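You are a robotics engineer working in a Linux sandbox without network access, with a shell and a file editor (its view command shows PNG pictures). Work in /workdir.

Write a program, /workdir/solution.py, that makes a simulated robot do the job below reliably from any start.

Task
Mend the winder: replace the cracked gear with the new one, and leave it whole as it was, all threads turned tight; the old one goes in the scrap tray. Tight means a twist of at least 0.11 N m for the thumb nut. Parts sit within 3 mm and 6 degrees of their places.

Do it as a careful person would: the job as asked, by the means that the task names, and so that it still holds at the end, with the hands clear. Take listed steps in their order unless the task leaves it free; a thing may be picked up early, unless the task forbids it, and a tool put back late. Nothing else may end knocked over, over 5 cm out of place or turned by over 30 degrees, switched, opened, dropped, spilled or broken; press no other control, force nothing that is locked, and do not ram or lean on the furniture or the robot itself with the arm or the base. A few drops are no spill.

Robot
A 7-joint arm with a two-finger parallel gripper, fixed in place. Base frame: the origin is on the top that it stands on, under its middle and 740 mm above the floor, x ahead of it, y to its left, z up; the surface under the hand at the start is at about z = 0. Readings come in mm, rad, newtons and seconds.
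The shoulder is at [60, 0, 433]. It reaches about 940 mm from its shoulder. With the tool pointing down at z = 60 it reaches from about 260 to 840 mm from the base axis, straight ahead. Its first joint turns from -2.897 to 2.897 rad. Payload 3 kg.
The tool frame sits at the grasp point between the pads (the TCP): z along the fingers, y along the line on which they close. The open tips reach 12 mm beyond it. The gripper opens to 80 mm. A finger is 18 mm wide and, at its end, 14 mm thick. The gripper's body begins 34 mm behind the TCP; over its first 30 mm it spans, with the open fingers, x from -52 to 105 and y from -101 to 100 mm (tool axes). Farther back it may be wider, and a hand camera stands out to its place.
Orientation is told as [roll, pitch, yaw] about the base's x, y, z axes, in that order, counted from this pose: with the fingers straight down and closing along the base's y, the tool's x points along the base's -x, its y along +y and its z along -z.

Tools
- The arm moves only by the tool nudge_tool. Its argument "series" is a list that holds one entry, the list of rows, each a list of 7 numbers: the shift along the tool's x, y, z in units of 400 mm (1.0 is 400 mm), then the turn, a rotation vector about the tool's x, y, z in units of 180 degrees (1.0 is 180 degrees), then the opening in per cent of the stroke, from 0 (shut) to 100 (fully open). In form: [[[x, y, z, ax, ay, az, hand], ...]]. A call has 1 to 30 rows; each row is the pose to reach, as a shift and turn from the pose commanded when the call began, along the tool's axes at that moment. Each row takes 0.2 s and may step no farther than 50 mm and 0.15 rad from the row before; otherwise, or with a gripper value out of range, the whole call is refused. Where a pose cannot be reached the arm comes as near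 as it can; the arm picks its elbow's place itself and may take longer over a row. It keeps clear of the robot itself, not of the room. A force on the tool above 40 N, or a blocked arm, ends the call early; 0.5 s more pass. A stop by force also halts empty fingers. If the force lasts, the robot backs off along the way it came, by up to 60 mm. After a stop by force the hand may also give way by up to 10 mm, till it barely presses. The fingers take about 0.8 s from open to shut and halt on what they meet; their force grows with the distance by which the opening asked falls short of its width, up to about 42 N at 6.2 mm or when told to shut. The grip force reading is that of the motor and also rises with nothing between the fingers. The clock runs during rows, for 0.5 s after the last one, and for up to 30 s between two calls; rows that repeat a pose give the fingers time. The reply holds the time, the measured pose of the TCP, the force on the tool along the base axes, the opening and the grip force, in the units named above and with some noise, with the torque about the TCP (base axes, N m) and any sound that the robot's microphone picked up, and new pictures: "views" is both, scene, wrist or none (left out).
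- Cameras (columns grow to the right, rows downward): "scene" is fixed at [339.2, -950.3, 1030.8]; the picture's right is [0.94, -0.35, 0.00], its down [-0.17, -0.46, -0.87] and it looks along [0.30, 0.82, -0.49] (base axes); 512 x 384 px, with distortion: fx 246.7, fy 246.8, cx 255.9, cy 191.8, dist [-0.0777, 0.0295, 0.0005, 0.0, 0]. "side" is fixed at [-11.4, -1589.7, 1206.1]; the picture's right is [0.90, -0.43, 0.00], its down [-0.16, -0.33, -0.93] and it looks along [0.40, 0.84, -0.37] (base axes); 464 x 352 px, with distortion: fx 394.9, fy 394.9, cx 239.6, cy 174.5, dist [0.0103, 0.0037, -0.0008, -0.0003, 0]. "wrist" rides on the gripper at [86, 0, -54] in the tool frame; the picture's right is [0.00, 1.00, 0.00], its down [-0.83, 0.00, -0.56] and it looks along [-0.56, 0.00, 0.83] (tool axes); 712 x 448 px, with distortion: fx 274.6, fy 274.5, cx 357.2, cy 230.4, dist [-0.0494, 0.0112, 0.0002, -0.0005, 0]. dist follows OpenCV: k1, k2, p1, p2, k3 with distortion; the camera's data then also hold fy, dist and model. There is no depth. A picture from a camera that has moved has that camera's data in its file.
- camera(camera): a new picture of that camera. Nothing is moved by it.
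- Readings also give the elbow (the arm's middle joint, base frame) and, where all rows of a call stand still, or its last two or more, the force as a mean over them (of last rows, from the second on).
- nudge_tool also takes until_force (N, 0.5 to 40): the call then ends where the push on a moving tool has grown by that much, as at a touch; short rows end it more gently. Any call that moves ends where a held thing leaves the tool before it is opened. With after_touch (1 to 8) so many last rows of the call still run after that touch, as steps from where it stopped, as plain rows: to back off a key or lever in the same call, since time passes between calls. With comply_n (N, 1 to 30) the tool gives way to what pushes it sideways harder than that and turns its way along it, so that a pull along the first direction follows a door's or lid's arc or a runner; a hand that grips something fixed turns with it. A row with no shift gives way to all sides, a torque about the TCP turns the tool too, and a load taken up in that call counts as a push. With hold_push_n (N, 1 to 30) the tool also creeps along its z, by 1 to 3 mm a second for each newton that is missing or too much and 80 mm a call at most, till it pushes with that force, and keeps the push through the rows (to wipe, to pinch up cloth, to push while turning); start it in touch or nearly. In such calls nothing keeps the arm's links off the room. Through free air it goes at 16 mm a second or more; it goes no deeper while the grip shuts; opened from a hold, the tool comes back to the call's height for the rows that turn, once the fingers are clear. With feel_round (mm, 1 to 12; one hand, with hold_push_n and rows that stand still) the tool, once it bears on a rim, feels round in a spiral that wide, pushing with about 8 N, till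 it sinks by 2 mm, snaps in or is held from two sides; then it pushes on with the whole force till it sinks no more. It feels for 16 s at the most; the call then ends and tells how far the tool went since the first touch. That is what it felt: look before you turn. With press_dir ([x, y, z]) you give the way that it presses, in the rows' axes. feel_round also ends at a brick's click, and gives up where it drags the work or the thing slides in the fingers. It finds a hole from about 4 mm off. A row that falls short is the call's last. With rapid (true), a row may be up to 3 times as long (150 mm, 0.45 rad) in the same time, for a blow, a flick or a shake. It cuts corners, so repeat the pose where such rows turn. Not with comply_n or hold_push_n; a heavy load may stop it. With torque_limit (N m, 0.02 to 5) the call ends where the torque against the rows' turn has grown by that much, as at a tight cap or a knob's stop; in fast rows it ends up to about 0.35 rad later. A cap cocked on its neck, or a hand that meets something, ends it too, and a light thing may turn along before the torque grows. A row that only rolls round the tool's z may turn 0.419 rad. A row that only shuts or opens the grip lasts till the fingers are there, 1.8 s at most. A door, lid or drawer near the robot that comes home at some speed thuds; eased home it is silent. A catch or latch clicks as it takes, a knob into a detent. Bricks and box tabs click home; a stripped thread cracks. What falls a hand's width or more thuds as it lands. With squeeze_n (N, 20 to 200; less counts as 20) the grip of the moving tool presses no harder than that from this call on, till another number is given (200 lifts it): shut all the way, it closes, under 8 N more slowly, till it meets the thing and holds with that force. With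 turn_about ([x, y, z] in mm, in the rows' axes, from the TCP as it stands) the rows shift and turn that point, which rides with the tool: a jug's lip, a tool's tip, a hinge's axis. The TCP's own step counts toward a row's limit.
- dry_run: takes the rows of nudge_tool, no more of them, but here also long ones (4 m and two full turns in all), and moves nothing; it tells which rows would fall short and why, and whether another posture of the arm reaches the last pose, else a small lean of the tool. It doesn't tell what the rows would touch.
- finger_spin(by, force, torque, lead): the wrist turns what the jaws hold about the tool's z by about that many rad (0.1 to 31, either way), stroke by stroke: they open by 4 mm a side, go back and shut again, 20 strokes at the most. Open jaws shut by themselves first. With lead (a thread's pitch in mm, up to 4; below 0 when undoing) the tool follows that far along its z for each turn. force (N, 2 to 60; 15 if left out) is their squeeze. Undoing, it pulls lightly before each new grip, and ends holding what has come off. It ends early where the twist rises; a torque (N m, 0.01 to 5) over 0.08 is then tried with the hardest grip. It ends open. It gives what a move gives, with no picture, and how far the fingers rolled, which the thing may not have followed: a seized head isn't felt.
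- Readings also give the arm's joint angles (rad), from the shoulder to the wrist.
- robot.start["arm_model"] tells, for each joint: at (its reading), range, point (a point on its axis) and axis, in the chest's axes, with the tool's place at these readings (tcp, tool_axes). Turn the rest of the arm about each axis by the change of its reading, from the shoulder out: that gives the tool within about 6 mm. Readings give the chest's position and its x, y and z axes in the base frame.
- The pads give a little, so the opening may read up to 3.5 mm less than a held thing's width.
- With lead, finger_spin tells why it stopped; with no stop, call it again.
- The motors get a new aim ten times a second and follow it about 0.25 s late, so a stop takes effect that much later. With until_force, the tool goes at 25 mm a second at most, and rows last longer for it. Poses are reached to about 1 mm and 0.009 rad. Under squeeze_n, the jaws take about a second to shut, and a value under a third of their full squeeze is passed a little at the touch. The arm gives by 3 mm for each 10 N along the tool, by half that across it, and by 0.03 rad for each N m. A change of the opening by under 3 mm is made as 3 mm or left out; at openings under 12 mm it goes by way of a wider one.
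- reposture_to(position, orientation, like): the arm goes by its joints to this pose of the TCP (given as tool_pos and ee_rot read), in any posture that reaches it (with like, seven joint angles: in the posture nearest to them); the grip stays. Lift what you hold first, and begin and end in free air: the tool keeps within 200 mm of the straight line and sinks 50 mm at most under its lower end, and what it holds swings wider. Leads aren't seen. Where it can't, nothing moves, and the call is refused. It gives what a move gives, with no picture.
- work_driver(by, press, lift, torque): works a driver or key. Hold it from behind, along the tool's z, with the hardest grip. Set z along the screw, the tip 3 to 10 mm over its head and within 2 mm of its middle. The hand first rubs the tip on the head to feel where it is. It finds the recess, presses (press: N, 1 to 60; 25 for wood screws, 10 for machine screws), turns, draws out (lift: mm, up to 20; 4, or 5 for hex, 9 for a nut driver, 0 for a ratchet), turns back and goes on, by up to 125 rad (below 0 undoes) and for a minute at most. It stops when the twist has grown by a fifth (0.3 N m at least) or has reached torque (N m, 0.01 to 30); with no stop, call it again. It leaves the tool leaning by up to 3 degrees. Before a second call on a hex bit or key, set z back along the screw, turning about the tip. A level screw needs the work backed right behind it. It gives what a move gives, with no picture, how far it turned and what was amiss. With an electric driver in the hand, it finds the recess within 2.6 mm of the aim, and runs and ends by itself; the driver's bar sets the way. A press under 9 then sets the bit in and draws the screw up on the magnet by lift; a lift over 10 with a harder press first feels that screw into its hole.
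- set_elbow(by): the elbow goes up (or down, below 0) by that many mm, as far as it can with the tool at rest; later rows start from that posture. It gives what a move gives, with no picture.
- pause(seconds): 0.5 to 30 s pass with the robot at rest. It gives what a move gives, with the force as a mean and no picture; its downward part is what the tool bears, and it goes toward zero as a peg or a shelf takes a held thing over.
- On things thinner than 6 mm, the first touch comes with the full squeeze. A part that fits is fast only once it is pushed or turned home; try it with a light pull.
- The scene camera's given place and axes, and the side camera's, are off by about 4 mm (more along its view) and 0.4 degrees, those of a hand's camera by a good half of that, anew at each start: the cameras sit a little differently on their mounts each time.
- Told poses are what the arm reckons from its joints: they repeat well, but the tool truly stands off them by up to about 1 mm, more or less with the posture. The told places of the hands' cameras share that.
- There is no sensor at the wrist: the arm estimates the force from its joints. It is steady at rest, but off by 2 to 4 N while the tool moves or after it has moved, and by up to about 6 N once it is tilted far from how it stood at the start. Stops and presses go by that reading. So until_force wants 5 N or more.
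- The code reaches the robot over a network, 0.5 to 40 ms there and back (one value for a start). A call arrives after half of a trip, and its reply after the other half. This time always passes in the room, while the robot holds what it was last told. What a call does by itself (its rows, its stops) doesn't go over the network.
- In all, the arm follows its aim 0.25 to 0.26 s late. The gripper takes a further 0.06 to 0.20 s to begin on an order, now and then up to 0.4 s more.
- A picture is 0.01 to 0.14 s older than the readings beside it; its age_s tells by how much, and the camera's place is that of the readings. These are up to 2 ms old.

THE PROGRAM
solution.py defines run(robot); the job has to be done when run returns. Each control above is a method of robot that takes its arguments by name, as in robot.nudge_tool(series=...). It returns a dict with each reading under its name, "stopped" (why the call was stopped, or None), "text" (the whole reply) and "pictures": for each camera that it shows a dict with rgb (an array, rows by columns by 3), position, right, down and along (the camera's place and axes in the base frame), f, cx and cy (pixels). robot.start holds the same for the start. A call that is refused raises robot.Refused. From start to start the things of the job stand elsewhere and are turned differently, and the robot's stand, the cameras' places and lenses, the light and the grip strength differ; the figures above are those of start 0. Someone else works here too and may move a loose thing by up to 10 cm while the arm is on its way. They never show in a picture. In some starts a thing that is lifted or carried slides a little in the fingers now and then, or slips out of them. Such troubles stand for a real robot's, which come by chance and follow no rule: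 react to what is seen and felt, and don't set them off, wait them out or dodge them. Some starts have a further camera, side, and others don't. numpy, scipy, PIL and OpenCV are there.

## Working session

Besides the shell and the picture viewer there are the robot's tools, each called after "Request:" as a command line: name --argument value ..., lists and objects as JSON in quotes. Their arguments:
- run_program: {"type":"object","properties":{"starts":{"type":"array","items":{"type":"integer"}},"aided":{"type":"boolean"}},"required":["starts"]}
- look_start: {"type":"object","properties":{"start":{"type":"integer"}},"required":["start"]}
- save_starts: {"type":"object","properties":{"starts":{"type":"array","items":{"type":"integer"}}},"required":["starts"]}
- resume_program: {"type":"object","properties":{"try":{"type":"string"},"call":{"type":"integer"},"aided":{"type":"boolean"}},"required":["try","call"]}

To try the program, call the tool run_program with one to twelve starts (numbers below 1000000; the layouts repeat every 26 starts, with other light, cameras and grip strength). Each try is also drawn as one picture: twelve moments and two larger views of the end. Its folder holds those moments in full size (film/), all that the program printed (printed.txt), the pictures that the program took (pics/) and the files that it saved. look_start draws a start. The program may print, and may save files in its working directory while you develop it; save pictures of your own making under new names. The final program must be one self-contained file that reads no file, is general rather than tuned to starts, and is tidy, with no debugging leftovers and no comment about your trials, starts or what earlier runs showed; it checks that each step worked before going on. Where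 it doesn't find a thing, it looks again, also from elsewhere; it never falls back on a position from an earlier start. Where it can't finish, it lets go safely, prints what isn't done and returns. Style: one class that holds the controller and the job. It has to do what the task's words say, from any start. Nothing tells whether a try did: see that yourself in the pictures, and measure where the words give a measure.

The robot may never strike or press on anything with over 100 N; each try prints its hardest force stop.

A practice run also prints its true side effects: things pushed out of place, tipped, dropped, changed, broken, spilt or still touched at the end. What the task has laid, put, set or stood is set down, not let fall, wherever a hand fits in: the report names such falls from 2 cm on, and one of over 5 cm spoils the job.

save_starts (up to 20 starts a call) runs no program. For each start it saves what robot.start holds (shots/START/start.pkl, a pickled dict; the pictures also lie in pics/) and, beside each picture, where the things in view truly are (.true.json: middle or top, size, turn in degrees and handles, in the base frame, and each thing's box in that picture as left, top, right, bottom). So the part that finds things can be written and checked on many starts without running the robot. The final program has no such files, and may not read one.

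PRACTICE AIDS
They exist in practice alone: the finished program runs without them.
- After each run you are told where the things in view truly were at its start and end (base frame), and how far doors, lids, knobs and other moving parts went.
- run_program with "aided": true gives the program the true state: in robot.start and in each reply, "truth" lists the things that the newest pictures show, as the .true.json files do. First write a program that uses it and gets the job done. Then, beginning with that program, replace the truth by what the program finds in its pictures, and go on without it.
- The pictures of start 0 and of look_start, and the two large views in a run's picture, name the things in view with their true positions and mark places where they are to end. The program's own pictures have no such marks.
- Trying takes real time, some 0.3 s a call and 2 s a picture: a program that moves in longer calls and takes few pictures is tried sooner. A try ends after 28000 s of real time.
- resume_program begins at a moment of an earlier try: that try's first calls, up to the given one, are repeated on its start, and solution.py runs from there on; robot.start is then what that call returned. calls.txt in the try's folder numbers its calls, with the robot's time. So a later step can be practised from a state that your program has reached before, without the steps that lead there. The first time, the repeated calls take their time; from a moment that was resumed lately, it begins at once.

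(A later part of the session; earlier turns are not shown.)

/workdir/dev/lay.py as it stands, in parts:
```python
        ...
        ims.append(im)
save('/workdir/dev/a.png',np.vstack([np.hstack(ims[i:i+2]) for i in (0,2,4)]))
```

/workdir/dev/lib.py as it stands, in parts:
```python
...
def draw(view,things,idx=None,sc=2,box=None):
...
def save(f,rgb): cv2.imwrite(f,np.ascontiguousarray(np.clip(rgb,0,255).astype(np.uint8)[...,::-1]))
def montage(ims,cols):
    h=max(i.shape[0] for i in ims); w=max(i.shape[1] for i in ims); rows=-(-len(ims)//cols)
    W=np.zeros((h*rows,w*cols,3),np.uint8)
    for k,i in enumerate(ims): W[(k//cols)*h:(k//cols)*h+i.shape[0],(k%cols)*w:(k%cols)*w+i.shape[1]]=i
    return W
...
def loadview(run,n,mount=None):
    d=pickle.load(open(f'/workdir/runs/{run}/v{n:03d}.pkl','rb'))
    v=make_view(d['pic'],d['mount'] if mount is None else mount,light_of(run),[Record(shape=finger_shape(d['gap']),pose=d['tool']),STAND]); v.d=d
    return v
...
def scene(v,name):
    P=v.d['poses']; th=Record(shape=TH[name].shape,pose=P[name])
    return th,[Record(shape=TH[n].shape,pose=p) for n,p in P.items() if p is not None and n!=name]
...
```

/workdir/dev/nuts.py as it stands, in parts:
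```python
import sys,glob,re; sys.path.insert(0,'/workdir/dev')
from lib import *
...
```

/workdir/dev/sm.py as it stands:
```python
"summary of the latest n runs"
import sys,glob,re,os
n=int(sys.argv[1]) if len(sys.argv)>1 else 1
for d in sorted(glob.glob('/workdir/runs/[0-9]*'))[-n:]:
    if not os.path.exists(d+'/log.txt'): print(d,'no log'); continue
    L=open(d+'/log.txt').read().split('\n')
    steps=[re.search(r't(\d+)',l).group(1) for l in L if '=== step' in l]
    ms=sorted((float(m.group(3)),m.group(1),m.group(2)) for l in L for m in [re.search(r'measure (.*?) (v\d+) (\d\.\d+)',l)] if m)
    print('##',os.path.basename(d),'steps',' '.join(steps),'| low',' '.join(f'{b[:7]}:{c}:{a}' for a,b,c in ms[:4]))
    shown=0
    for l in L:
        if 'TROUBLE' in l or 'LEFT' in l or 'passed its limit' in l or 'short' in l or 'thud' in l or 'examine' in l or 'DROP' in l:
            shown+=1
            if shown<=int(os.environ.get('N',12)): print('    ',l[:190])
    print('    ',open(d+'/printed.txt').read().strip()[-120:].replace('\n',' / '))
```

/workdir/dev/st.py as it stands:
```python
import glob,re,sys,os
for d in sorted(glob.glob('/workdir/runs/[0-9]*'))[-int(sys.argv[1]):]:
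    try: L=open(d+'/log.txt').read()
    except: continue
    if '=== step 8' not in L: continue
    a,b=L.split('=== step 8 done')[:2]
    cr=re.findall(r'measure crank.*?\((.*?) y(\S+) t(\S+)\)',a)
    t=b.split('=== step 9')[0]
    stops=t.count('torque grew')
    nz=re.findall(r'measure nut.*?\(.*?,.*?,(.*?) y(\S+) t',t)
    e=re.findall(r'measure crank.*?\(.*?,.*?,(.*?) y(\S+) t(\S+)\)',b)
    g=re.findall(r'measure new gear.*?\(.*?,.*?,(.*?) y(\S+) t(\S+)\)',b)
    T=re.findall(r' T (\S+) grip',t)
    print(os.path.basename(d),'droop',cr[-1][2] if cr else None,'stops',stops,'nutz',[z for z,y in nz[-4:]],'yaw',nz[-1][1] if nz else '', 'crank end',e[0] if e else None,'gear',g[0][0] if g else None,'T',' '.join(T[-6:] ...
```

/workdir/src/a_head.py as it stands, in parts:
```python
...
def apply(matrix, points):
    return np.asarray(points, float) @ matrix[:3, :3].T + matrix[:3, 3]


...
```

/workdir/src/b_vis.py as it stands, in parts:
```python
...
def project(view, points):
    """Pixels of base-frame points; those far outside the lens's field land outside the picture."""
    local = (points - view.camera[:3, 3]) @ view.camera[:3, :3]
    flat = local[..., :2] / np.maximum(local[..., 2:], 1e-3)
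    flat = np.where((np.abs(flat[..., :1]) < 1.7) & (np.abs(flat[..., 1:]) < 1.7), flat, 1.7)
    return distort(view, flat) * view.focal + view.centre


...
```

```bash
cd /workdir; N=6 python dev/sm.py 10; python dev/st.py 10
```

```text
## 052_start300 steps 42 63 210 239 271 308 375 408 434 617 624 636 | low cracked:v155:0.52 crank:v258:0.69 tray:v182:0.69 crank:v256:0.7
     [370 t640] LEFT []
     The nut holds a twist of 0.50 N m. / LEFT []
## 052_start303 steps 38 59 206 240 272 307 399 434 462 640 647 659 | low new gea:v201:0.05 cracked:v158:0.51 new gea:v229:0.77 crank:v277:0.78
     [211 t331]   examine new gear v211 True best 0.88 [308.79 784.95  -0.48] 130 (219.0,760.7,0.0 y-70.6 t0.0)  cpu 9.9
     [391 t662] LEFT []
     The nut holds a twist of 0.57 N m. / LEFT []
## 052_start306 steps 36 55 264 293 324 361 427 459 485 715 722 734 | low cracked:v185:0.54 crank:v287:0.75 crank:v176:0.78 new gea:v245:0.79
     [113 t189] TROUBLE the nut slipped out of the fingers
     [134 t221]   examine nut v134 True best 0.92 [242.72 460.48 103.33] 130 (210.8,464.9,73.3 y-111.3 t0.6)  cpu 24.5
     [442 t738] LEFT []
     Trouble: the nut slipped out of the fingers. / The nut holds a twist of 0.32 N m. / LEFT []
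## 052_start309 steps 35 55 210 240 270 306 382 414 441 642 648 659 | low cracked:v151:0.5 crank:v142:0.78 crank:v254:0.78 crank:v256:0.79
     [384 t663] LEFT []
     The nut holds a twist of 0.32 N m. / LEFT []
## 052_start314 steps 37 58 212 244 277 315 382 415 471 678 685 695 | low cracked:v158:0.5 crank:v289:0.73 crank:v298:0.73 crank:v287:0.75
     [280 t443] TROUBLE the crank does not sit right
     [418 t699] LEFT []
     Trouble: the crank does not sit right. / The nut holds a twist of 0.48 N m. / LEFT []
## 052_start317 steps 31 50 202 234 349 423 493 531 561 784 791 802 | low cracked:v148:0.69 bobbin:v180:0.72 tray:v254:0.74 crank:v331:0.77
     [152 t253] TROUBLE the bobbin slipped out of the fingers
     [164 t266]   examine bobbin v164 True best 0.93 [ 490.02 -160.84  114.29] 130 (547.3,-124.0,41.3 y-171.6 t70.7)  cpu 7.5
     [194 t320]   examine bobbin v194 True best 0.98 [ 329.7  -191.99    5.19] 130 (329.0,-191.1,0.0 y79.0 t0.0)  cpu 4.8
     [225 t369] TROUBLE the cracked gear slipped out of the fingers
        [227] nudge_tool {} STOP tool_pos: [603.5, -266.1, 223.6] | force: [1.1, -0.1, -0.5] | heard: thud | stopped in row 4: the held thing left the tool; the commanded pose is now the measured
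     [239 t384]   examine cracked gear v239 True best 0.87 [ 613.15 -160.37   80.45] 130 (606.7,-272.0,11.9 y-55.5 t10.8)  cpu 7.2
     racked gear slipped out of the fingers. / Trouble: the arm did not get through. / The nut holds a twist of 0.25 N m. / LEFT []
## 052_start322 steps 36 55 205 235 266 303 370 401 456 689 696 708 | low cracked:v150:0.55 crank:v271:0.72 crank:v251:0.76 crank:v253:0.76
     [264 t428] TROUBLE the crank does not sit right
     [299 t475] TROUBLE the arm did not get there
     [321 t507]   examine nut v321 True best 0.93 [ 506.47 -253.72  105.12] 130 (516.2,-259.1,72.7 y22.3 t1.2)  cpu 23.7
     [409 t712] LEFT []
     uble: the arm did not get there. / Trouble: the nut slipped out of the fingers. / The nut holds a twist of 0.37 N m. / LEFT []
## 052_start327 steps 39 58 219 250 280 319 385 418 446 640 647 660 | low cracked:v157:0.61 tray:v185:0.76 crank:v262:0.77 crank:v148:0.78
     [386 t664] LEFT []
     The nut holds a twist of 0.37 N m. / LEFT []
## 052_start333 steps 35 55 204 233 264 301 366 397 423 626 633 646 | low cracked:v150:0.51 crank:v250:0.74 crank:v141:0.77 crank:v254:0.77
     [383 t650] LEFT []
     The nut holds a twist of 0.26 N m. / LEFT []
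## 052_start337 steps 36 56 206 240 275 312 377 410 440 690 697 709 | low cracked:v155:0.5 crank:v128:0.71 crank:v258:0.72 crank:v145:0.73
     [420 t713] LEFT []
     The nut holds a twist of 0.47 N m. / LEFT []
052_start300 droop 11.9 stops 2 nutz ['73.1', '72.6', '67.3', '67.3'] yaw 66.2 crank end ('56.8', '0.1', '4.0') gear 21.6 T -0.12 0.38 -0.1 -0.06 -0.02
052_start303 droop 11.3 stops 1 nutz ['73.3', '73.1', '67.6', '67.6'] yaw -159.4 crank end ('56.7', '90.5', '3.9') gear 21.3 T -0.07 0.5 0.04 0.01 0.0
052_start306 droop 12.1 stops 8 nutz ['67.3', '67.6', '67.4', '67.3'] yaw -22.4 crank end ('56.9', '90.5', '3.6') gear 21.6 T 0.05 0.0 0.32 -0.02 0.07 0.06
052_start309 droop 12.3 stops 4 nutz ['67.3', '67.1', '67.1', '67.2'] yaw 65.4 crank end ('56.1', '0.7', '3.9') gear 20.7 T 0.07 -0.04 0.28 -0.03 -0.08 -0.13
052_start314 droop 13.7 stops 4 nutz ['67.7', '67.7', '67.3', '67.3'] yaw 69.3 crank end ('56.1', '-0.4', '4.0') gear 20.5 T 0.07 -0.11 0.37 -0.01 0.0 -0.01
052_start317 droop 13.7 stops 8 nutz ['69.2', '68.9', '67.2', '67.1'] yaw 65.7 crank end ('56.1', '0.9', '3.8') gear 20.9 T -0.01 0.24 -0.1 -0.11 -0.11
052_start322 droop 10.8 stops 3 nutz ['70.2', '69.7', '67.5', '67.1'] yaw 21.7 crank end ('56.5', '1.0', '3.9') gear 21.3 T 0.05 0.42 0.02 0.04 0.04
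052_start327 droop 10.7 stops 5 nutz ['69.3', '69.1', '67.5', '67.6'] yaw 66.7 crank end ('56.3', '0.5', '3.8') gear 21.2 T 0.07 0.44 0.06 -0.07 -0.06
052_start333 droop 11.9 stops 5 nutz ['67.4', '67.1', '67.1', '67.0'] yaw 67.1 crank end ('56.2', '1.0', '3.9') gear 21.0 T 0.07 0.08 0.34 0.02 0.0 -0.01
052_start337 droop 10.3 stops 10 nutz ['67.4', '67.4', '67.2', '67.2'] yaw 68.0 crank end ('56.5', '91.1', '3.6') gear 21.5 T -0.28 -0.14 0.33 -0.2 -0.04 -0.05
```

```bash
cd /workdir; echo "## 317"; sed -n '/cracked gear slipped/,/step 5 done/p' runs/052_start317/log.txt | cut -c1-260 | head -24; echo "## 322"; sed -n '/=== step 7/,/examine nut/p' runs/052_start322/log.txt | cut -c1-250; echo "## 314"; grep -B3 -A3 "TROUBLE" runs/052_start314/log.txt | cut -c1-170;  sed -n '/=== step 8/,/step 9/p' runs/052_start314/log.txt | grep -v torque_limit | tail -16 | cut -c1-130
```

```text
## 317
[225 t369] TROUBLE the cracked gear slipped out of the fingers
   [227] nudge_tool {} STOP tool_pos: [603.5, -266.1, 223.6] | force: [1.1, -0.1, -0.5] | heard: thud | stopped in row 4: the held thing left the tool; the commanded pose is now the measured one
[227 t372]   travel [604.55  -0.45 224.    -0.     0.23   0.  ] q [-0.61  0.56  0.17  1.8  -0.11  1.02  0.07]
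[229 t374]   travel [450.    -0.46 150.    -0.     0.     0.  ] q [-0.61  0.34  0.13  2.53 -0.16  0.28  0.11]
[232 t377]   travel [604.55  -0.45 224.    -0.     0.23   0.  ] q [-0.62  0.56  0.18  1.81 -0.11  1.01  0.07]
[235 t381]   travel [604.55  -0.11 224.     0.     0.23   0.  ] q [-0.37  0.57  0.29  1.8  -0.18  1.03  0.11]
[238 t383]   travel [595.93  -0.28 224.     0.     0.24   0.  ] q [-0.48  0.55  0.22  1.83 -0.13  1.02  0.08]
[239 t384]   examine cracked gear v239 True best 0.87 [ 613.15 -160.37   80.45] 130 (606.7,-272.0,11.9 y-55.5 t10.8)  cpu 7.2
[240 t384]   grasp cracked gear [615.75  -0.46  39.18   0.02   0.49   0.03] hold (0.0,-0.0,27.8 y30.0 t17.2)
[243 t396]   travel [645.74  -0.47  96.08   0.02   0.49   0.03] q [-0.57  1.09  0.14  1.19 -0.11  1.35  0.01]
[244 t396]   measure cracked gear v244 0.89 (606.9,-271.4,11.7 y-55.5 t11.1) moved [ 0.14  0.51 -0.18] 
[246 t401]   measure cracked gear v246 0.85 (606.8,-271.5,12.0 y-55.5 t10.8) moved [-0.11 -0.09  0.28] 
[248 t404]   measure cracked gear v248 0.83 (606.8,-271.4,11.9 y-55.5 t10.8) moved [ 0.03  0.15 -0.06] 
[253 t414]   travel [251.55  -1.26  62.38  -0.06   0.3    0.21] q [-1.11  0.47 -0.1   2.86 -0.02  0.11 -0.14]
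[254 t415]   measure cracked gear v254 0.82 (136.6,-240.0,34.7 y-90.0 t0.5) moved [-0.3  -0.74  0.26] 
[254 t415]   measure tray v254 0.74 (137.5,-239.9,0.8 y-0.4 t0.7) moved [ 0.55 -0.24  2.31] 
   [257] nudge_tool {'until_force': 6} STOP tool_pos: [138.3, -239.0, 32.6] | force: [3.1, 1.2, -1.2] | stopped in row 5: the force on the tool changed by as much as was asked; the commanded pose now lies on the row's line, as far along as the tool got
[257 t419]   let go cracked gear (137.6,-240.0,5.0 y-90.1 t0.3) [3.1, 1.2, -1.2] [-0.01, 0.48, 0.01] [-1.117, 0.597, -0.082, 2.801, -0.014, 0.051, -0.129]
[260 t423]   measure cracked gear v260 0.80 (137.8,-240.2,4.0 y-90.1 t0.1) moved [ 0.31 -0.35  1.46] 
[260 t423] === step 5 done
## 322
[244 t401] === step 7 done
   cpu 0.8 mount [-0.8  -0.52 -1.31]
[245 t401]   grasp crank [645.86  -0.71  35.61  -0.    -0.     0.06] hold (45.3,0.0,35.0 y-15.0 t0.0)
[248 t405]   travel [645.84  -0.71  90.31  -0.    -0.     0.06] q [-0.83  0.84  0.12  1.76 -0.18  0.55  0.06]
[249 t406]   measure crank v249 0.78 (506.4,-405.1,0.5 y-22.5 t0.0) moved [-0.24  0.18 -0.06] 
[251 t410]   measure crank v251 0.76 (506.4,-404.8,0.9 y-22.6 t0.2) moved [0.02 0.32 0.38] 
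[253 t412]   measure crank v253 0.76 (506.4,-404.5,1.4 y-21.8 t0.9) moved [-0.02  0.25  0.44] 
[257 t418]   travel [564.22  -0.48 117.59  -0.    -0.02   0.21] q [-0.72  0.62  0.21  2.13 -0.3   0.4   0.  ]
[258 t419]   measure crank v258 0.86 (516.9,-260.5,81.6 y0.3 t1.7) moved [ 0.84 -0.79 -1.32] 
[258 t419]   measure new gear v258 0.95 (517.2,-259.0,21.2 y-88.4 t0.1) moved [ 0.16 -0.29 -0.34] 
[261 t424]   measure crank v261 0.83 (516.7,-258.6,56.8 y1.7 t0.1) moved [-0.2   0.07  0.05] 
[261 t424]   let go crank (516.7,-258.6,56.8 y1.7 t0.1) [-1.9, 0.8, 1.0] [-0.01, -0.21, 0.06] [-0.691, 0.691, 0.187, 2.086, -0.318, 0.4, -0.003]
[264 t428]   measure crank v264 0.78 (517.6,-259.0,62.1 y2.6 t25.2) moved [ 0.87 -0.37  5.28] 
[264 t428] TROUBLE the crank does not sit right
[265 t428]   grasp crank [573.64  -0.46  74.46  -0.23   0.38   0.25] hold (45.3,0.0,35.0 y-15.0 t0.0)
[268 t431]   travel [594.61  -0.44 126.09  -0.22   0.38   0.23] q [-0.52  0.81  0.15  1.65 -0.34  1.11  0.03]
[269 t432]   measure crank v269 0.86 (516.8,-258.9,61.9 y2.4 t25.6) moved [-0.8   0.05 -0.22] 
[271 t436]   measure crank v271 0.72 (516.9,-259.5,61.0 y3.1 t24.0) moved [ 0.13 -0.58 -0.83] 
[273 t439]   measure crank v273 0.82 (516.8,-259.4,61.7 y1.6 t25.4) moved [-0.13  0.1   0.71] 
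[278 t447]   travel [565.01  -0.48 117.53   0.01   0.02   0.23] q [-0.74  0.64  0.24  2.1  -0.31  0.46 -0.03]
[279 t448]   measure crank v279 0.96 (517.7,-258.6,82.5 y0.4 t0.1) moved [0.29 0.24 0.11] 
[279 t448]   measure new gear v279 0.97 (516.7,-259.1,21.1 y-88.7 t0.1) moved [-0.52 -0.02 -0.04] 
[282 t453]   measure crank v282 0.90 (516.8,-259.0,56.3 y1.3 t0.5) moved [ 0.03 -0.06 -0.11] 
[282 t453]   let go crank (516.8,-259.0,56.3 y1.3 t0.5) [0.2, 0.0, 1.2] [0.1, -0.05, -0.01] [-0.747, 0.702, 0.236, 2.08, -0.356, 0.412, -0.012]
[285 t456]   measure crank v285 0.85 (516.3,-258.9,58.6 y1.4 t10.8) moved [-0.5   0.16  2.29] 
[285 t456] === step 8 done
   cpu 2.6 mount [-0.8  -0.52 -1.31]
[286 t456]   grasp nut [540.4   -0.8   17.77  -0.    -0.     0.01] hold (0.0,0.0,18.0 y-22.5 t0.0)
[289 t461]   travel [540.39  -0.8   62.82  -0.    -0.     0.01] q [-0.9   0.72  0.07  2.15 -0.19  0.28  0.13]
[290 t462]   measure nut v290 0.82 (435.5,-388.6,-0.5 y-21.9 t0.0) moved [-0.01  0.12 -0.28] 
[292 t466]   measure nut v292 0.90 (435.1,-388.3,0.4 y-22.1 t0.0) moved [-0.38  0.26  0.95] 
[294 t468]   measure nut v294 0.91 (435.4,-388.1,0.3 y-21.0 t0.3) moved [ 0.35  0.33 -0.12] 
   [299] nudge_tool {'until_force': 12} STOP tool_pos: [516.6, -258.4, 101.5] | force: [-0.3, 0.1, 1.5] | stopped in row 1: the force on the tool changed by as much as was asked; the commanded pose now lies on the row's line, as far along as the tool
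[299 t475]   travel [525.36  -0.52 100.68  -0.01   0.     1.3 ] q [-0.86  0.62  0.28  2.23 -0.5   0.36 -0.94]
[299 t475] TROUBLE the arm did not get there
   [300] nudge_tool {} STOP tool_pos: [507.1, -253.5, 122.8] | force: [0.5, 1.0, 1.3] | stopped in row 3: the held thing left the tool; the commanded pose is now the measured one
[300 t476]   travel [450.    -0.51 168.    -0.     0.     0.  ] q [-0.84  0.54  0.27  2.29 -0.43  0.36 -0.79]
[302 t480]   travel [450.    -0.52 166.83  -0.     0.     0.  ] q [-0.68  0.28  0.14  2.55 -0.13  0.31  0.09]
[305 t483]   travel [543.17  -0.71 224.     0.     0.29   0.  ] q [-0.81  0.44  0.11  2.   -0.05  1.01  0.04]
[308 t486]   travel [543.17  -0.32 224.    -0.     0.29   0.  ] q [-0.56  0.45  0.25  2.   -0.12  1.01  0.07]
[311 t489]   travel [533.52  -0.52 224.     0.     0.3    0.  ] q [-0.67  0.41  0.15  2.04 -0.07  1.    0.05]
[314 t500]   travel [549.29  -0.65 152.06  -0.     0.29   0.  ] q [-0.76  0.59  0.11  1.97 -0.09  0.88  0.06]
[317 t503]   travel [549.29  -0.38 152.06   0.     0.29   0.  ] q [-0.57  0.6   0.19  1.97 -0.15  0.88  0.1 ]
[320 t506]   travel [544.64  -0.52 152.06  -0.     0.29   0.  ] q [-0.66  0.58  0.14  1.99 -0.1   0.87  0.07]
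[321 t507]   examine nut v321 True best 0.93 [ 506.47 -253.72  105.12] 130 (516.2,-259.1,72.7 y22.3 t1.2)  cpu 23.7
## 314
[277 t439]   measure crank v277 0.85 (614.1,-259.5,55.7 y0.2 t0.4) moved [ 0.06  0.67 -0.55] 
[277 t439]   let go crank (614.1,-259.5,55.7 y0.2 t0.4) [0.7, -0.2, 1.9] [0.09, 0.3, 0.03] [-0.368, 0.853, -0.042, 1.724, 0.052, 0.574, -0.183]
[280 t443]   measure crank v280 0.86 (614.9,-259.6,62.6 y-0.3 t25.9) moved [ 0.85 -0.1   6.89] 
[280 t443] TROUBLE the crank does not sit right
[281 t443]   grasp crank [663.97  -0.4   74.28  -0.17   0.42   0.14] hold (45.3,0.0,35.0 y-15.0 t0.0)
[284 t446]   travel [687.01  -0.39 125.64  -0.17   0.42   0.12] q [-0.28  1.17 -0.11  0.97 -0.04  1.44 -0.07]
[285 t447]   measure crank v285 0.89 (614.5,-259.4,62.4 y-0.3 t26.0) moved [-0.42  0.21 -0.12] 
[379 t638]   measure nut v379 0.84 (613.9,-260.2,68.2 y-46.8 t0.2) moved [ 0.13  0.   -0.04] 
[388 t657]   measure nut v388 0.86 (614.0,-260.0,67.7 y74.4 t0.3) moved [0.09 0.14 0.15] 
   <389> t659.5 n4 [615.3, -259.3, 85.6] yaw 52.1 gap 25.5 F [-0.6, 1.8, 2.0] T -0.03 grip 24.5 
   <390> t661.2 n6 [615.2, -259.5, 85.6] yaw 43.4 gap 26.0 F [2.1, 0.4, 1.2] T 0.52 grip 25.9 
   <391> t662.4 n2 [615.2, -259.4, 85.6] yaw 42.4 gap 36.8 F [-0.3, -1.1, 1.3] T 0.07 grip 0.0 
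   <392> t663.1 n1 [615.1, -259.6, 85.5] yaw 45.0 gap 36.8 F [0.3, -1.6, 0.8] T 0.06 grip 0.1 
   <393> t663.8 n1 [615.2, -259.5, 85.5] yaw 44.9 gap 36.8 F [0.3, -1.6, 0.7] T 0.07 grip 0.0 
[393 t664]   measure nut v393 0.83 (614.0,-260.0,67.7 y69.2 t0.3) moved [-0.04  0.03  0.03] 
[398 t670]   measure nut v398 0.86 (614.0,-260.0,67.3 y69.3 t0.4) moved [ 0.04 -0.02 -0.38] 
   <399> t671.8 n4 [615.0, -259.8, 85.3] yaw 46.6 gap 25.5 F [-0.8, 0.6, 0.7] T -0.11 grip 24.2 
   <400> t674.0 n6 [615.3, -259.6, 85.2] yaw 37.4 gap 26.7 F [-0.9, -0.8, 0.5] T 0.37 grip 25.7 
   <401> t675.1 n2 [615.3, -259.6, 85.2] yaw 36.9 gap 36.8 F [-0.9, -0.9, 0.8] T -0.01 grip 0.0 
   <402> t675.8 n1 [614.7, -259.8, 85.1] yaw 45.0 gap 36.8 F [1.6, 1.6, 0.2] T 0.0 grip 0.0 
   <403> t676.5 n1 [614.9, -259.7, 85.3] yaw 44.9 gap 36.8 F [1.5, 1.5, 0.1] T -0.01 grip 0.2 
[403 t676]   measure nut v403 0.84 (614.3,-260.1,67.3 y69.3 t0.4) moved [ 0.31 -0.14 -0.04] 
[404 t678] === step 9 done
```

```bash
cd /workdir; cat > dev/unused.py <<'E'
import ast,re,collections
s=''.join(open(f'/workdir/src/{f}').read() for f in ('a_head.py','b_vis.py','c_robot.py','d_job.py'))
t=ast.parse(s); used=collections.Counter()
for n in ast.walk(t):
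    if isinstance(n,ast.Name) and isinstance(n.ctx,ast.Load): used[n.id]+=1
    if isinstance(n,ast.Attribute) and isinstance(n.ctx,ast.Load): used[n.attr]+=1
for n in ast.walk(t):
    if isinstance(n,(ast.FunctionDef,ast.ClassDef)) and not used[n.name]: print('unused def',n.name)
    if isinstance(n,ast.alias) and not used[n.asname or n.name]: print('unused import',n.name)
    if isinstance(n,ast.Attribute) and isinstance(n.ctx,ast.Store) and not used[n.attr]: print('unused attr',n.attr)
    if isinstance(n,ast.Call) and getattr(n.func,'id','')=='Record':
        for k in n.keywords:
            if not used[k.arg] and k.arg not in re.findall(r"hasattr\(\w+, '(\w+)'",s): print('unused field',k.arg)
    if isinstance(n,ast.FunctionDef):
        l={x.id for x in ast.walk(n) if isinstance(x,ast.Name) and isinstance(x.ctx,ast.Load)}
        for x in ast.walk(n):
            if isinstance(x,ast.Name) and isinstance(x.ctx,ast.Store) and x.id not in l and x.id!='_': print('unused local',n.name,x.id)
        for a in n.args.args:
            if a.arg not in l and a.arg!='self': print('unused arg',n.name,a.arg)
for n in t.body:
    if isinstance(n,ast.Assign):
        for x in ast.walk(n):
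            if isinstance(x,ast.Name) and isinstance(x.ctx,ast.Store) and not used[x.id]: print('unused const',x.id)
print(len(s.split('\n')),'lines')
E
python dev/unused.py
```

```text
unused local sweep score
unused local sweep score
unused def run
unused def __init__
1678 lines
```

Request:
run_program --starts '[338,341,344,346,348,350,351,354,356,357,360,362]'

```text
start 338: the program ran to its end; ended at 292 s after 197 calls; force stops 0; side effects: none; picture: runs/053_start338/film.png
truly, at the start (base frame, mm): new gear middle [681.0, 446.0, 22.0], turned -62.0 degrees; bobbin middle [491.0, 194.0, 77.0], turned 45.0 degrees; crank middle [563.0, 266.0, 78.0], turned 45.0 degrees; thumb nut middle [548.0, 251.0, 76.0], turned 45.0 degrees; cracked gear middle [548.0, 251.0, 43.0], turned 45.0 degrees; scrap tray top [269.0, -141.0, 4.0], turned 45.0 degrees; leaflet middle [312.0, 340.0, 133.0], turned 34.0 degrees
truly, at the end (base frame, mm): new gear middle [681.0, 446.0, 22.0], turned -62.0 degrees; bobbin middle [491.0, 194.0, 77.0], turned 45.0 degrees; crank middle [569.0, 265.0, 77.0], turned 45.0 degrees; thumb nut middle [571.0, 218.0, 42.0], turned 102.0 degrees; cracked gear middle [548.0, 251.0, 43.0], turned 45.0 degrees; scrap tray top [269.0, -141.0, 4.0], turned 45.0 degrees; leaflet middle [312.0, 340.0, 133.0], turned 34.0 degrees
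Trouble: the nut slipped out of the fingers.
Trouble: the fingers did not get round the nut.
Trouble: the nut is out of reach.
Trouble: the nut is out of reach.
Trouble: the nut is out of reach.
LEFT ['take the nut off', 'take the crank off', 'take the bobbin off', 'scrap the old gear', 'fit the new gear', 'fit the bobbin', 'fit the crank', 'screw the nut on', 'check the tray', 'check the winder']

start 341: the program ran to its end; ended at 719 s after 423 calls; force stops 0; side effects: none; picture: runs/053_start341/film.png
truly, at the start (base frame, mm): new gear middle [686.0, 351.0, 22.0], turned -174.0 degrees; bobbin middle [420.0, 194.0, 77.0], turned 45.0 degrees; crank middle [493.0, 266.0, 78.0], turned 45.0 degrees; thumb nut middle [477.0, 251.0, 76.0], turned 45.0 degrees; cracked gear middle [477.0, 251.0, 43.0], turned 45.0 degrees; scrap tray top [198.0, -141.0, 4.0], turned 45.0 degrees; leaflet middle [291.0, 399.0, 133.0], turned 41.0 degrees
truly, at the end (base frame, mm): new gear middle [477.0, 251.0, 43.0], turned 136.0 degrees; bobbin middle [420.0, 194.0, 77.0], turned 68.0 degrees; crank middle [492.0, 267.0, 78.0], turned 46.0 degrees; thumb nut middle [477.0, 251.0, 76.0], turned 65.0 degrees; cracked gear middle [214.0, -142.0, 26.0], turned -45.0 degrees; scrap tray top [198.0, -141.0, 4.0], turned 45.0 degrees; leaflet middle [291.0, 399.0, 133.0], turned 41.0 degrees
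Trouble: the bobbin slipped out of the fingers.
Trouble: the crank does not sit right.
The nut holds a twist of 0.35 N m.
LEFT []

start 344: the program ran to its end; ended at 680 s after 401 calls; force stops 0; side effects: none; picture: runs/053_start344/film.png
truly, at the start (base frame, mm): new gear middle [809.0, -286.0, 22.0], turned -114.0 degrees; bobbin middle [484.0, -210.0, 77.0], turned 0.0 degrees; crank middle [587.0, -210.0, 78.0], turned 0.0 degrees; thumb nut middle [565.0, -210.0, 76.0], turned 0.0 degrees; cracked gear middle [565.0, -210.0, 43.0], turned 0.0 degrees; scrap tray top [90.0, -290.0, 4.0], turned 0.0 degrees; leaflet middle [423.0, 42.0, 133.0], turned -2.0 degrees
truly, at the end (base frame, mm): new gear middle [565.0, -210.0, 43.0], turned -90.0 degrees; bobbin middle [484.0, -209.0, 77.0], turned -1.0 degrees; crank middle [586.0, -209.0, 78.0], turned 0.0 degrees; thumb nut middle [565.0, -210.0, 76.0], turned 66.0 degrees; cracked gear middle [89.0, -288.0, 26.0], turned -45.0 degrees; scrap tray top [90.0, -290.0, 4.0], turned 0.0 degrees; leaflet middle [423.0, 42.0, 133.0], turned -2.0 degrees
The nut holds a twist of 0.53 N m.
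LEFT []

start 346: the program ran to its end; ended at 753 s after 452 calls; force stops 0; side effects: none; picture: runs/053_start346/film.png
truly, at the start (base frame, mm): new gear middle [170.0, -174.0, 22.0], turned 160.0 degrees; bobbin middle [358.0, 160.0, 77.0], turned -135.0 degrees; crank middle [285.0, 87.0, 78.0], turned -135.0 degrees; thumb nut middle [300.0, 103.0, 76.0], turned -135.0 degrees; cracked gear middle [300.0, 103.0, 43.0], turned -135.0 degrees; scrap tray top [580.0, 495.0, 4.0], turned -135.0 degrees; leaflet middle [651.0, 109.0, 133.0], turned -135.0 degrees; weaving cone middle [340.0, -353.0, 75.0], turned -135.0 degrees; weaving cone middle [241.0, -396.0, 75.0], turned -135.0 degrees
truly, at the end (base frame, mm): new gear middle [301.0, 102.0, 43.0], turned -135.0 degrees; bobbin middle [357.0, 160.0, 77.0], turned -136.0 degrees; crank middle [286.0, 87.0, 78.0], turned -135.0 degrees; thumb nut middle [300.0, 103.0, 76.0], turned -69.0 degrees; cracked gear middle [580.0, 497.0, 26.0], turned -113.0 degrees; scrap tray top [580.0, 495.0, 4.0], turned -135.0 degrees; leaflet middle [651.0, 109.0, 133.0], turned -135.0 degrees
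Trouble: the arm did not get through.
The nut holds a twist of 0.43 N m.
Trouble: the arm did not get through.
LEFT []

start 348: the program ran to its end; ended at 650 s after 369 calls; force stops 1, the hardest at 40 N; side effects: none; picture: runs/053_start348/film.png
truly, at the start (base frame, mm): new gear middle [776.0, -344.0, 22.0], turned -44.0 degrees; bobbin middle [434.0, -260.0, 77.0], turned 0.0 degrees; crank middle [537.0, -260.0, 78.0], turned 0.0 degrees; thumb nut middle [515.0, -260.0, 76.0], turned 0.0 degrees; cracked gear middle [515.0, -260.0, 43.0], turned 0.0 degrees; scrap tray top [40.0, -340.0, 4.0], turned 0.0 degrees; leaflet middle [501.0, -9.0, 133.0], turned 1.0 degrees
truly, at the end (base frame, mm): new gear middle [515.0, -260.0, 43.0], turned -92.0 degrees; bobbin middle [434.0, -260.0, 77.0], turned 1.0 degrees; crank middle [537.0, -260.0, 78.0], turned -2.0 degrees; thumb nut middle [515.0, -260.0, 76.0], turned 68.0 degrees; cracked gear middle [42.0, -337.0, 26.0], turned -67.0 degrees; scrap tray top [40.0, -340.0, 4.0], turned 0.0 degrees; leaflet middle [501.0, -9.0, 133.0], turned 1.0 degrees
The nut holds a twist of 0.30 N m.
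LEFT []

start 350: the program ran to its end; ended at 682 s after 407 calls; force stops 0; side effects: none; picture: runs/053_start350/film.png
truly, at the start (base frame, mm): new gear middle [836.0, -276.0, 22.0], turned -80.0 degrees; bobbin middle [534.0, -160.0, 77.0], turned 0.0 degrees; crank middle [637.0, -160.0, 78.0], turned 0.0 degrees; thumb nut middle [615.0, -160.0, 76.0], turned 0.0 degrees; cracked gear middle [615.0, -160.0, 43.0], turned 0.0 degrees; scrap tray top [140.0, -240.0, 4.0], turned 0.0 degrees; leaflet middle [368.0, 86.0, 133.0], turned 2.0 degrees
truly, at the end (base frame, mm): new gear middle [615.0, -160.0, 43.0], turned -91.0 degrees; bobbin middle [534.0, -160.0, 77.0], turned 5.0 degrees; crank middle [636.0, -160.0, 78.0], turned -1.0 degrees; thumb nut middle [615.0, -160.0, 76.0], turned 65.0 degrees; cracked gear middle [139.0, -237.0, 26.0], turned -45.0 degrees; scrap tray top [140.0, -240.0, 4.0], turned 0.0 degrees; leaflet middle [368.0, 86.0, 133.0], turned 2.0 degrees
The nut holds a twist of 0.36 N m.
LEFT []

start 351: the program ran to its end; ended at 727 s after 423 calls; force stops 0; side effects: none; picture: runs/053_start351/film.png
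truly, at the start (base frame, mm): new gear middle [773.0, 285.0, 22.0], turned -46.0 degrees; bobbin middle [455.0, 158.0, 77.0], turned 45.0 degrees; crank middle [528.0, 231.0, 78.0], turned 45.0 degrees; thumb nut middle [513.0, 216.0, 76.0], turned 45.0 degrees; cracked gear middle [513.0, 216.0, 43.0], turned 45.0 degrees; scrap tray top [233.0, -177.0, 4.0], turned 45.0 degrees; leaflet middle [332.0, 364.0, 133.0], turned 36.0 degrees
truly, at the end (base frame, mm): new gear middle [513.0, 216.0, 43.0], turned -43.0 degrees; bobbin middle [455.0, 158.0, 77.0], turned 44.0 degrees; crank middle [527.0, 232.0, 78.0], turned 46.0 degrees; thumb nut middle [513.0, 216.0, 76.0], turned 111.0 degrees; cracked gear middle [233.0, -178.0, 26.0], turned -22.0 degrees; scrap tray top [233.0, -177.0, 4.0], turned 45.0 degrees; leaflet middle [332.0, 364.0, 133.0], turned 36.0 degrees
The nut holds a twist of 0.51 N m.
LEFT []

start 354: the program ran to its end; ended at 655 s after 376 calls; force stops 0; side effects: none; picture: runs/053_start354/film.png
truly, at the start (base frame, mm): new gear middle [827.0, -294.0, 22.0], turned -86.0 degrees; bobbin middle [484.0, -260.0, 77.0], turned 0.0 degrees; crank middle [587.0, -260.0, 78.0], turned 0.0 degrees; thumb nut middle [565.0, -260.0, 76.0], turned 0.0 degrees; cracked gear middle [565.0, -260.0, 43.0], turned 0.0 degrees; scrap tray top [90.0, -340.0, 4.0], turned 0.0 degrees; scrap tray middle [90.0, -340.0, 11.0], turned 0.0 degrees
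truly, at the end (base frame, mm): new gear middle [565.0, -260.0, 43.0], turned -90.0 degrees; bobbin middle [484.0, -259.0, 77.0], turned 1.0 degrees; crank middle [587.0, -260.0, 78.0], turned -1.0 degrees; thumb nut middle [565.0, -260.0, 76.0], turned 66.0 degrees; cracked gear middle [89.0, -340.0, 26.0], turned -67.0 degrees; scrap tray top [90.0, -340.0, 4.0], turned 0.0 degrees; leaflet middle [510.0, 3.0, 133.0], turned 1.0 degrees
The nut holds a twist of 0.39 N m.
LEFT []

start 356: the program ran to its end; ended at 695 s after 408 calls; force stops 0; side effects: none; picture: runs/053_start356/film.png
truly, at the start (base frame, mm): new gear middle [852.0, -232.0, 22.0], turned 106.0 degrees; bobbin middle [534.0, -160.0, 77.0], turned 0.0 degrees; crank middle [637.0, -160.0, 78.0], turned 0.0 degrees; thumb nut middle [615.0, -160.0, 76.0], turned 0.0 degrees; cracked gear middle [615.0, -160.0, 43.0], turned 0.0 degrees; scrap tray top [140.0, -240.0, 4.0], turned 0.0 degrees; leaflet middle [385.0, 154.0, 133.0], turned -1.0 degrees
truly, at the end (base frame, mm): new gear middle [615.0, -160.0, 43.0], turned 91.0 degrees; bobbin middle [534.0, -160.0, 77.0], turned -2.0 degrees; crank middle [637.0, -158.0, 78.0], turned 2.0 degrees; thumb nut middle [615.0, -160.0, 76.0], turned 68.0 degrees; cracked gear middle [139.0, -239.0, 26.0], turned -45.0 degrees; scrap tray top [140.0, -240.0, 4.0], turned 0.0 degrees; leaflet middle [385.0, 154.0, 133.0], turned -1.0 degrees
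The nut holds a twist of 0.27 N m.
LEFT []

start 357: the program ran to its end; ended at 699 s after 412 calls; force stops 0; side effects: none; picture: runs/053_start357/film.png
truly, at the start (base frame, mm): new gear middle [802.0, -201.0, 22.0], turned 24.0 degrees; bobbin middle [484.0, -260.0, 77.0], turned 0.0 degrees; crank middle [587.0, -260.0, 78.0], turned 0.0 degrees; thumb nut middle [565.0, -260.0, 76.0], turned 0.0 degrees; cracked gear middle [565.0, -260.0, 43.0], turned 0.0 degrees; scrap tray top [90.0, -340.0, 4.0], turned 0.0 degrees; leaflet middle [482.0, -13.0, 133.0], turned 2.0 degrees
truly, at the end (base frame, mm): new gear middle [565.0, -260.0, 43.0], turned 0.0 degrees; bobbin middle [484.0, -259.0, 77.0], turned -1.0 degrees; crank middle [586.0, -259.0, 78.0], turned 0.0 degrees; thumb nut middle [565.0, -260.0, 76.0], turned 67.0 degrees; cracked gear middle [91.0, -338.0, 26.0], turned -68.0 degrees; scrap tray top [90.0, -340.0, 4.0], turned 0.0 degrees; leaflet middle [482.0, -13.0, 133.0], turned 2.0 degrees
The nut holds a twist of 0.37 N m.
LEFT []

start 360: the program ran to its end; ended at 704 s after 421 calls; force stops 0; side effects: none; picture: runs/053_start360/film.png
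truly, at the start (base frame, mm): new gear middle [738.0, -199.0, 22.0], turned 140.0 degrees; bobbin middle [434.0, -260.0, 77.0], turned 0.0 degrees; crank middle [537.0, -260.0, 78.0], turned 0.0 degrees; thumb nut middle [515.0, -260.0, 76.0], turned 0.0 degrees; cracked gear middle [515.0, -260.0, 43.0], turned 0.0 degrees; scrap tray top [40.0, -340.0, 4.0], turned 0.0 degrees; leaflet middle [414.0, 64.0, 133.0], turned -2.0 degrees
truly, at the end (base frame, mm): new gear middle [515.0, -260.0, 43.0], turned 91.0 degrees; bobbin middle [434.0, -259.0, 77.0], turned -2.0 degrees; crank middle [536.0, -259.0, 78.0], turned 1.0 degrees; thumb nut middle [515.0, -260.0, 76.0], turned 65.0 degrees; cracked gear middle [40.0, -341.0, 26.0], turned -67.0 degrees; scrap tray top [40.0, -340.0, 4.0], turned 0.0 degrees; leaflet middle [414.0, 64.0, 133.0], turned -2.0 degrees
Trouble: the crank slipped out of the fingers.
The nut holds a twist of 0.39 N m.
LEFT []

start 362: the program ran to its end; ended at 692 s after 404 calls; force stops 0; side effects: none; picture: runs/053_start362/film.png
truly, at the start (base frame, mm): new gear middle [776.0, 327.0, 22.0], turned 82.0 degrees; bobbin middle [491.0, 194.0, 77.0], turned 45.0 degrees; crank middle [563.0, 266.0, 78.0], turned 45.0 degrees; thumb nut middle [548.0, 251.0, 76.0], turned 45.0 degrees; cracked gear middle [548.0, 251.0, 43.0], turned 45.0 degrees; scrap tray top [269.0, -141.0, 4.0], turned 45.0 degrees; leaflet middle [299.0, 366.0, 133.0], turned 48.0 degrees
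truly, at the end (base frame, mm): new gear middle [548.0, 251.0, 43.0], turned 135.0 degrees; bobbin middle [491.0, 194.0, 77.0], turned -133.0 degrees; crank middle [563.0, 267.0, 78.0], turned 44.0 degrees; thumb nut middle [548.0, 251.0, 76.0], turned 111.0 degrees; cracked gear middle [267.0, -141.0, 26.0], turned -23.0 degrees; scrap tray top [269.0, -141.0, 4.0], turned 45.0 degrees; leaflet middle [299.0, 366.0, 133.0], turned 48.0 degrees
Trouble: the bobbin slipped out of the fingers.
The nut holds a twist of 0.46 N m.
LEFT []
```

```bash
cd /workdir; sed -n '/TROUBLE the nut slipped/,$p' runs/053_start338/log.txt | cut -c1-200 | head -70; grep -B8 "TROUBLE the nut slipped" runs/053_start338/log.txt | cut -c1-220
```

```text
[119 t206] TROUBLE the nut slipped out of the fingers
[121 t209]   travel [450.     0.35 167.01  -0.     0.     0.  ] q [ 0.14  0.28  0.18  2.55 -0.17  0.32  0.13]
[124 t212]   travel [583.9    0.18 224.     0.     0.25   0.  ] q [ 0.05  0.52  0.14  1.87 -0.08  1.01  0.06]
[127 t216]   travel [583.9    0.53 224.    -0.     0.25   0.  ] q [ 0.28  0.53  0.27  1.87 -0.16  1.01  0.1 ]
[130 t219]   travel [574.96   0.35 224.     0.     0.26   0.  ] q [ 0.17  0.5   0.2   1.9  -0.11  1.02  0.08]
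[133 t232]   travel [578.76   0.28 113.31   0.     0.26   0.  ] q [ 0.14  0.73  0.14  1.85 -0.14  0.83  0.08]
[136 t235]   travel [578.76   0.53 135.17  -0.     0.26   0.  ] q [ 0.31  0.69  0.23  1.87 -0.19  0.86  0.12]
[139 t239]   travel [574.36   0.4  113.31   0.     0.26   0.  ] q [ 0.23  0.72  0.17  1.87 -0.16  0.83  0.1 ]
[140 t240]   examine nut v140 True best 0.79 [580.43 192.7  103.87] 130 (569.8,218.0,33.5 y-168.4 t0.6)  cpu 21.1
[141 t240]   grasp nut [554.37   0.4   51.46  -0.01  -0.01  -0.59] hold (0.0,0.0,18.0 y157.5 t0.0)
[144 t257]   travel [554.13   0.41  96.57  -0.01  -0.01  -0.59] q [ 0.37  0.65  0.03  2.15 -0.08  0.34  0.66]
[145 t258]   measure nut v145 0.82 (570.0,218.3,32.9 y-168.7 t0.6) moved [ 0.26  0.21 -0.57] 
   [146] nudge_tool {'until_force': 8} STOP tool_pos: [570.3, 217.9, 76.5] | force: [0.9, -1.7, 1.7] | stopped in row 8: the force on the tool changed by as much as was asked; the commanded pose now l
[149 t261]   grasp nut [554.69   0.4   50.89  -0.01  -0.     0.19] hold (-0.0,-0.0,18.0 y-157.5 t0.0)
[152 t265]   travel [554.47   0.41  95.99  -0.01  -0.     0.18] q [ 0.21  0.66  0.16  2.14 -0.3   0.36  0.03]
[153 t266]   measure nut v153 0.77 (570.5,218.8,32.8 y-167.0 t0.5) moved [ 0.41  0.52 -0.14] 
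   [154] nudge_tool {'until_force': 8} STOP tool_pos: [570.0, 219.2, 88.1] | force: [0.5, -1.5, 0.3] | stopped in row 4: the force on the tool changed by as much as was asked; the commanded pose now l
[156 t268]   grasp nut [555.27   0.41  50.75  -0.01  -0.     2.57] hold (0.0,-0.0,18.0 y-22.5 t0.0)
[160 t276]   travel [555.04   0.41  95.86  -0.01  -0.     2.57] q [ 0.28  0.65  0.11  2.13 -0.22  0.36 -2.41]
[161 t276]   measure nut v161 0.66 (569.2,219.0,32.6 y-168.8 t0.5) moved [-1.22  0.24 -0.16] 
   [162] nudge_tool {'until_force': 8} STOP tool_pos: [569.9, 218.5, 76.4] | force: [1.7, -0.6, 1.8] | stopped in row 8: the force on the tool changed by as much as was asked; the commanded pose now l
[164 t280]   grasp nut [554.24   0.41  50.59  -0.01  -0.01   3.32] hold (0.0,0.0,18.0 y22.5 t0.0)
[168 t284]   travel [554.01   0.41  95.7   -0.01  -0.01   3.32] q [ 0.12  0.67  0.24  2.13 -0.43  0.39 -3.02]
[169 t285]   measure nut v169 0.75 (569.5,218.0,32.5 y-167.9 t0.5) moved [ 0.22 -0.96 -0.07] 
   [170] nudge_tool {'until_force': 8} STOP tool_pos: [568.9, 219.4, 88.1] | force: [0.7, -0.2, 1.2] | stopped in row 4: the force on the tool changed by as much as was asked; the commanded pose now l
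[171 t287] TROUBLE the fingers did not get round the nut
[179 t287] TROUBLE the nut is out of reach
[187 t287] TROUBLE the nut is out of reach
[195 t287] TROUBLE the nut is out of reach
[197 t292] LEFT ['take the nut off', 'take the crank off', 'take the bobbin off', 'scrap the old gear', 'fit the new gear', 'fit the bobbin', 'fit the crank', 'screw the nut on', 'check the tray', 'ch
[37 t58] === step 1 done
   cpu 1.2 mount [-0.15 -1.28 -2.68]
[40 t64]   travel [548.47   0.48 115.    -0.     0.    -0.47] q [ 0.55  0.59 -0.06  2.18  0.1   0.37  0.41]
[41 t65]   measure nut v41 0.86 (546.5,251.8,67.4 y45.0 t0.0) moved [-0.8   0.04  0.44] 
[43 t68]   measure nut v43 0.87 (546.9,251.8,67.4 y44.6 t0.1) moved [ 0.43 -0.08 -0.02] 
[116 t203]   measure nut v116 0.86 (546.6,254.1,76.6 y113.8 t0.5) moved [-0.42  2.35 -0.04] 
   [119] nudge_tool {} STOP tool_pos: [580.1, 191.0, 121.3] | force: [0.7, -0.1, 0.4] | stopped in row 6: the held thing left the tool; the commanded pose is now the measured one
[119 t206]   travel [528.21   0.19  49.47  -0.    -0.01   0.58] q [ 0.04  0.61  0.27  2.15 -0.4   0.42 -0.6 ]
[119 t206] TROUBLE the nut slipped out of the fingers
```

```bash
cd /workdir; grep -B2 "limit at 40" runs/053_start348/log.txt | cut -c1-230; grep -B3 "TROUBLE" runs/053_start346/log.txt | cut -c1-260; python - <<'E'
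import sys,glob; sys.path.insert(0,'/workdir/dev')
from lib import *
run='053_start338'
ns=sorted(int(f[-7:-4]) for f in glob.glob(f'/workdir/runs/{run}/v???.pkl')); print(ns)
ims=[]
for n in ns[-12:]:
    v=loadview(run,n); th,o=scene(v,'nut'); c=project(v,apply(th.pose,[[0,0,9]]))[0]; c=np.clip(c,110,[602,338])
    im=draw(v,[th]+o,[0],sc=1.6,box=(c[0]-110,c[1]-110,c[0]+110,c[1]+110)).copy(); cv2.putText(im,str(n),(5,20),0,.7,(255,255,255),2); ims.append(im)
save('/workdir/dev/a.png',montage(ims,4))
E
```

```text
[192 t318]   travel [752.52  -0.46  70.38   0.    -0.2    0.02] q [-0.44  1.1  -0.03  1.36  0.05  0.48 -0.04]
[193 t319]   measure new gear v193 0.79 (776.2,-342.8,0.2 y1.3 t0.0) moved [-0.58 -0.23  0.41] 
   [195] nudge_tool {'until_force': 6} STOP tool_pos: [733.7, -336.0, 25.5] | force: [1.3, 0.7, 0.7] | stopped in row 10: the force on the tool passed its limit at 40 N (the readings are from after the stop); the commanded pose is
[153 t255]   measure crank v153 0.94 (300.6,102.7,57.0 y-135.0 t4.4) moved [ 0.13 -0.13 -0.42] 
   [157] nudge_tool {}  tool_pos: [268.9, 70.4, 120.6] | force: [-0.6, 1.3, -0.5] | out of reach, approached as far as the arm can: row 1 (row 1: the arm would meet the robot's body; short by 12.0 mm and 0.0 rad)
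[157 t260]   travel [546.98   0.56  63.59  -0.2    0.51   0.37] q [-1.28  0.54  0.91  3.03 -0.4   0.23  1.1 ]
[157 t260] TROUBLE the arm did not get through
--
   cpu 3.5 mount [-3.21 -1.18 -0.33]
   [437] nudge_tool {}  tool_pos: [307.3, 108.4, 152.3] | force: [-2.6, 2.9, -1.2] | out of reach, approached as far as the arm can: row 1 (row 1: the arm would meet the robot's body; short by 20.0 mm and 0.035 rad)
[437 t730]   travel [680.     0.76 260.     0.     0.15   0.  ] q [-0.16  0.09  0.34  3.03 -0.8   0.04 -0.58]
[437 t730] TROUBLE the arm did not get through
[5, 8, 11, 14, 19, 24, 27, 30, 33, 37, 41, 43, 116, 125, 128, 131, 134, 137, 140, 145, 153, 161, 169]
```

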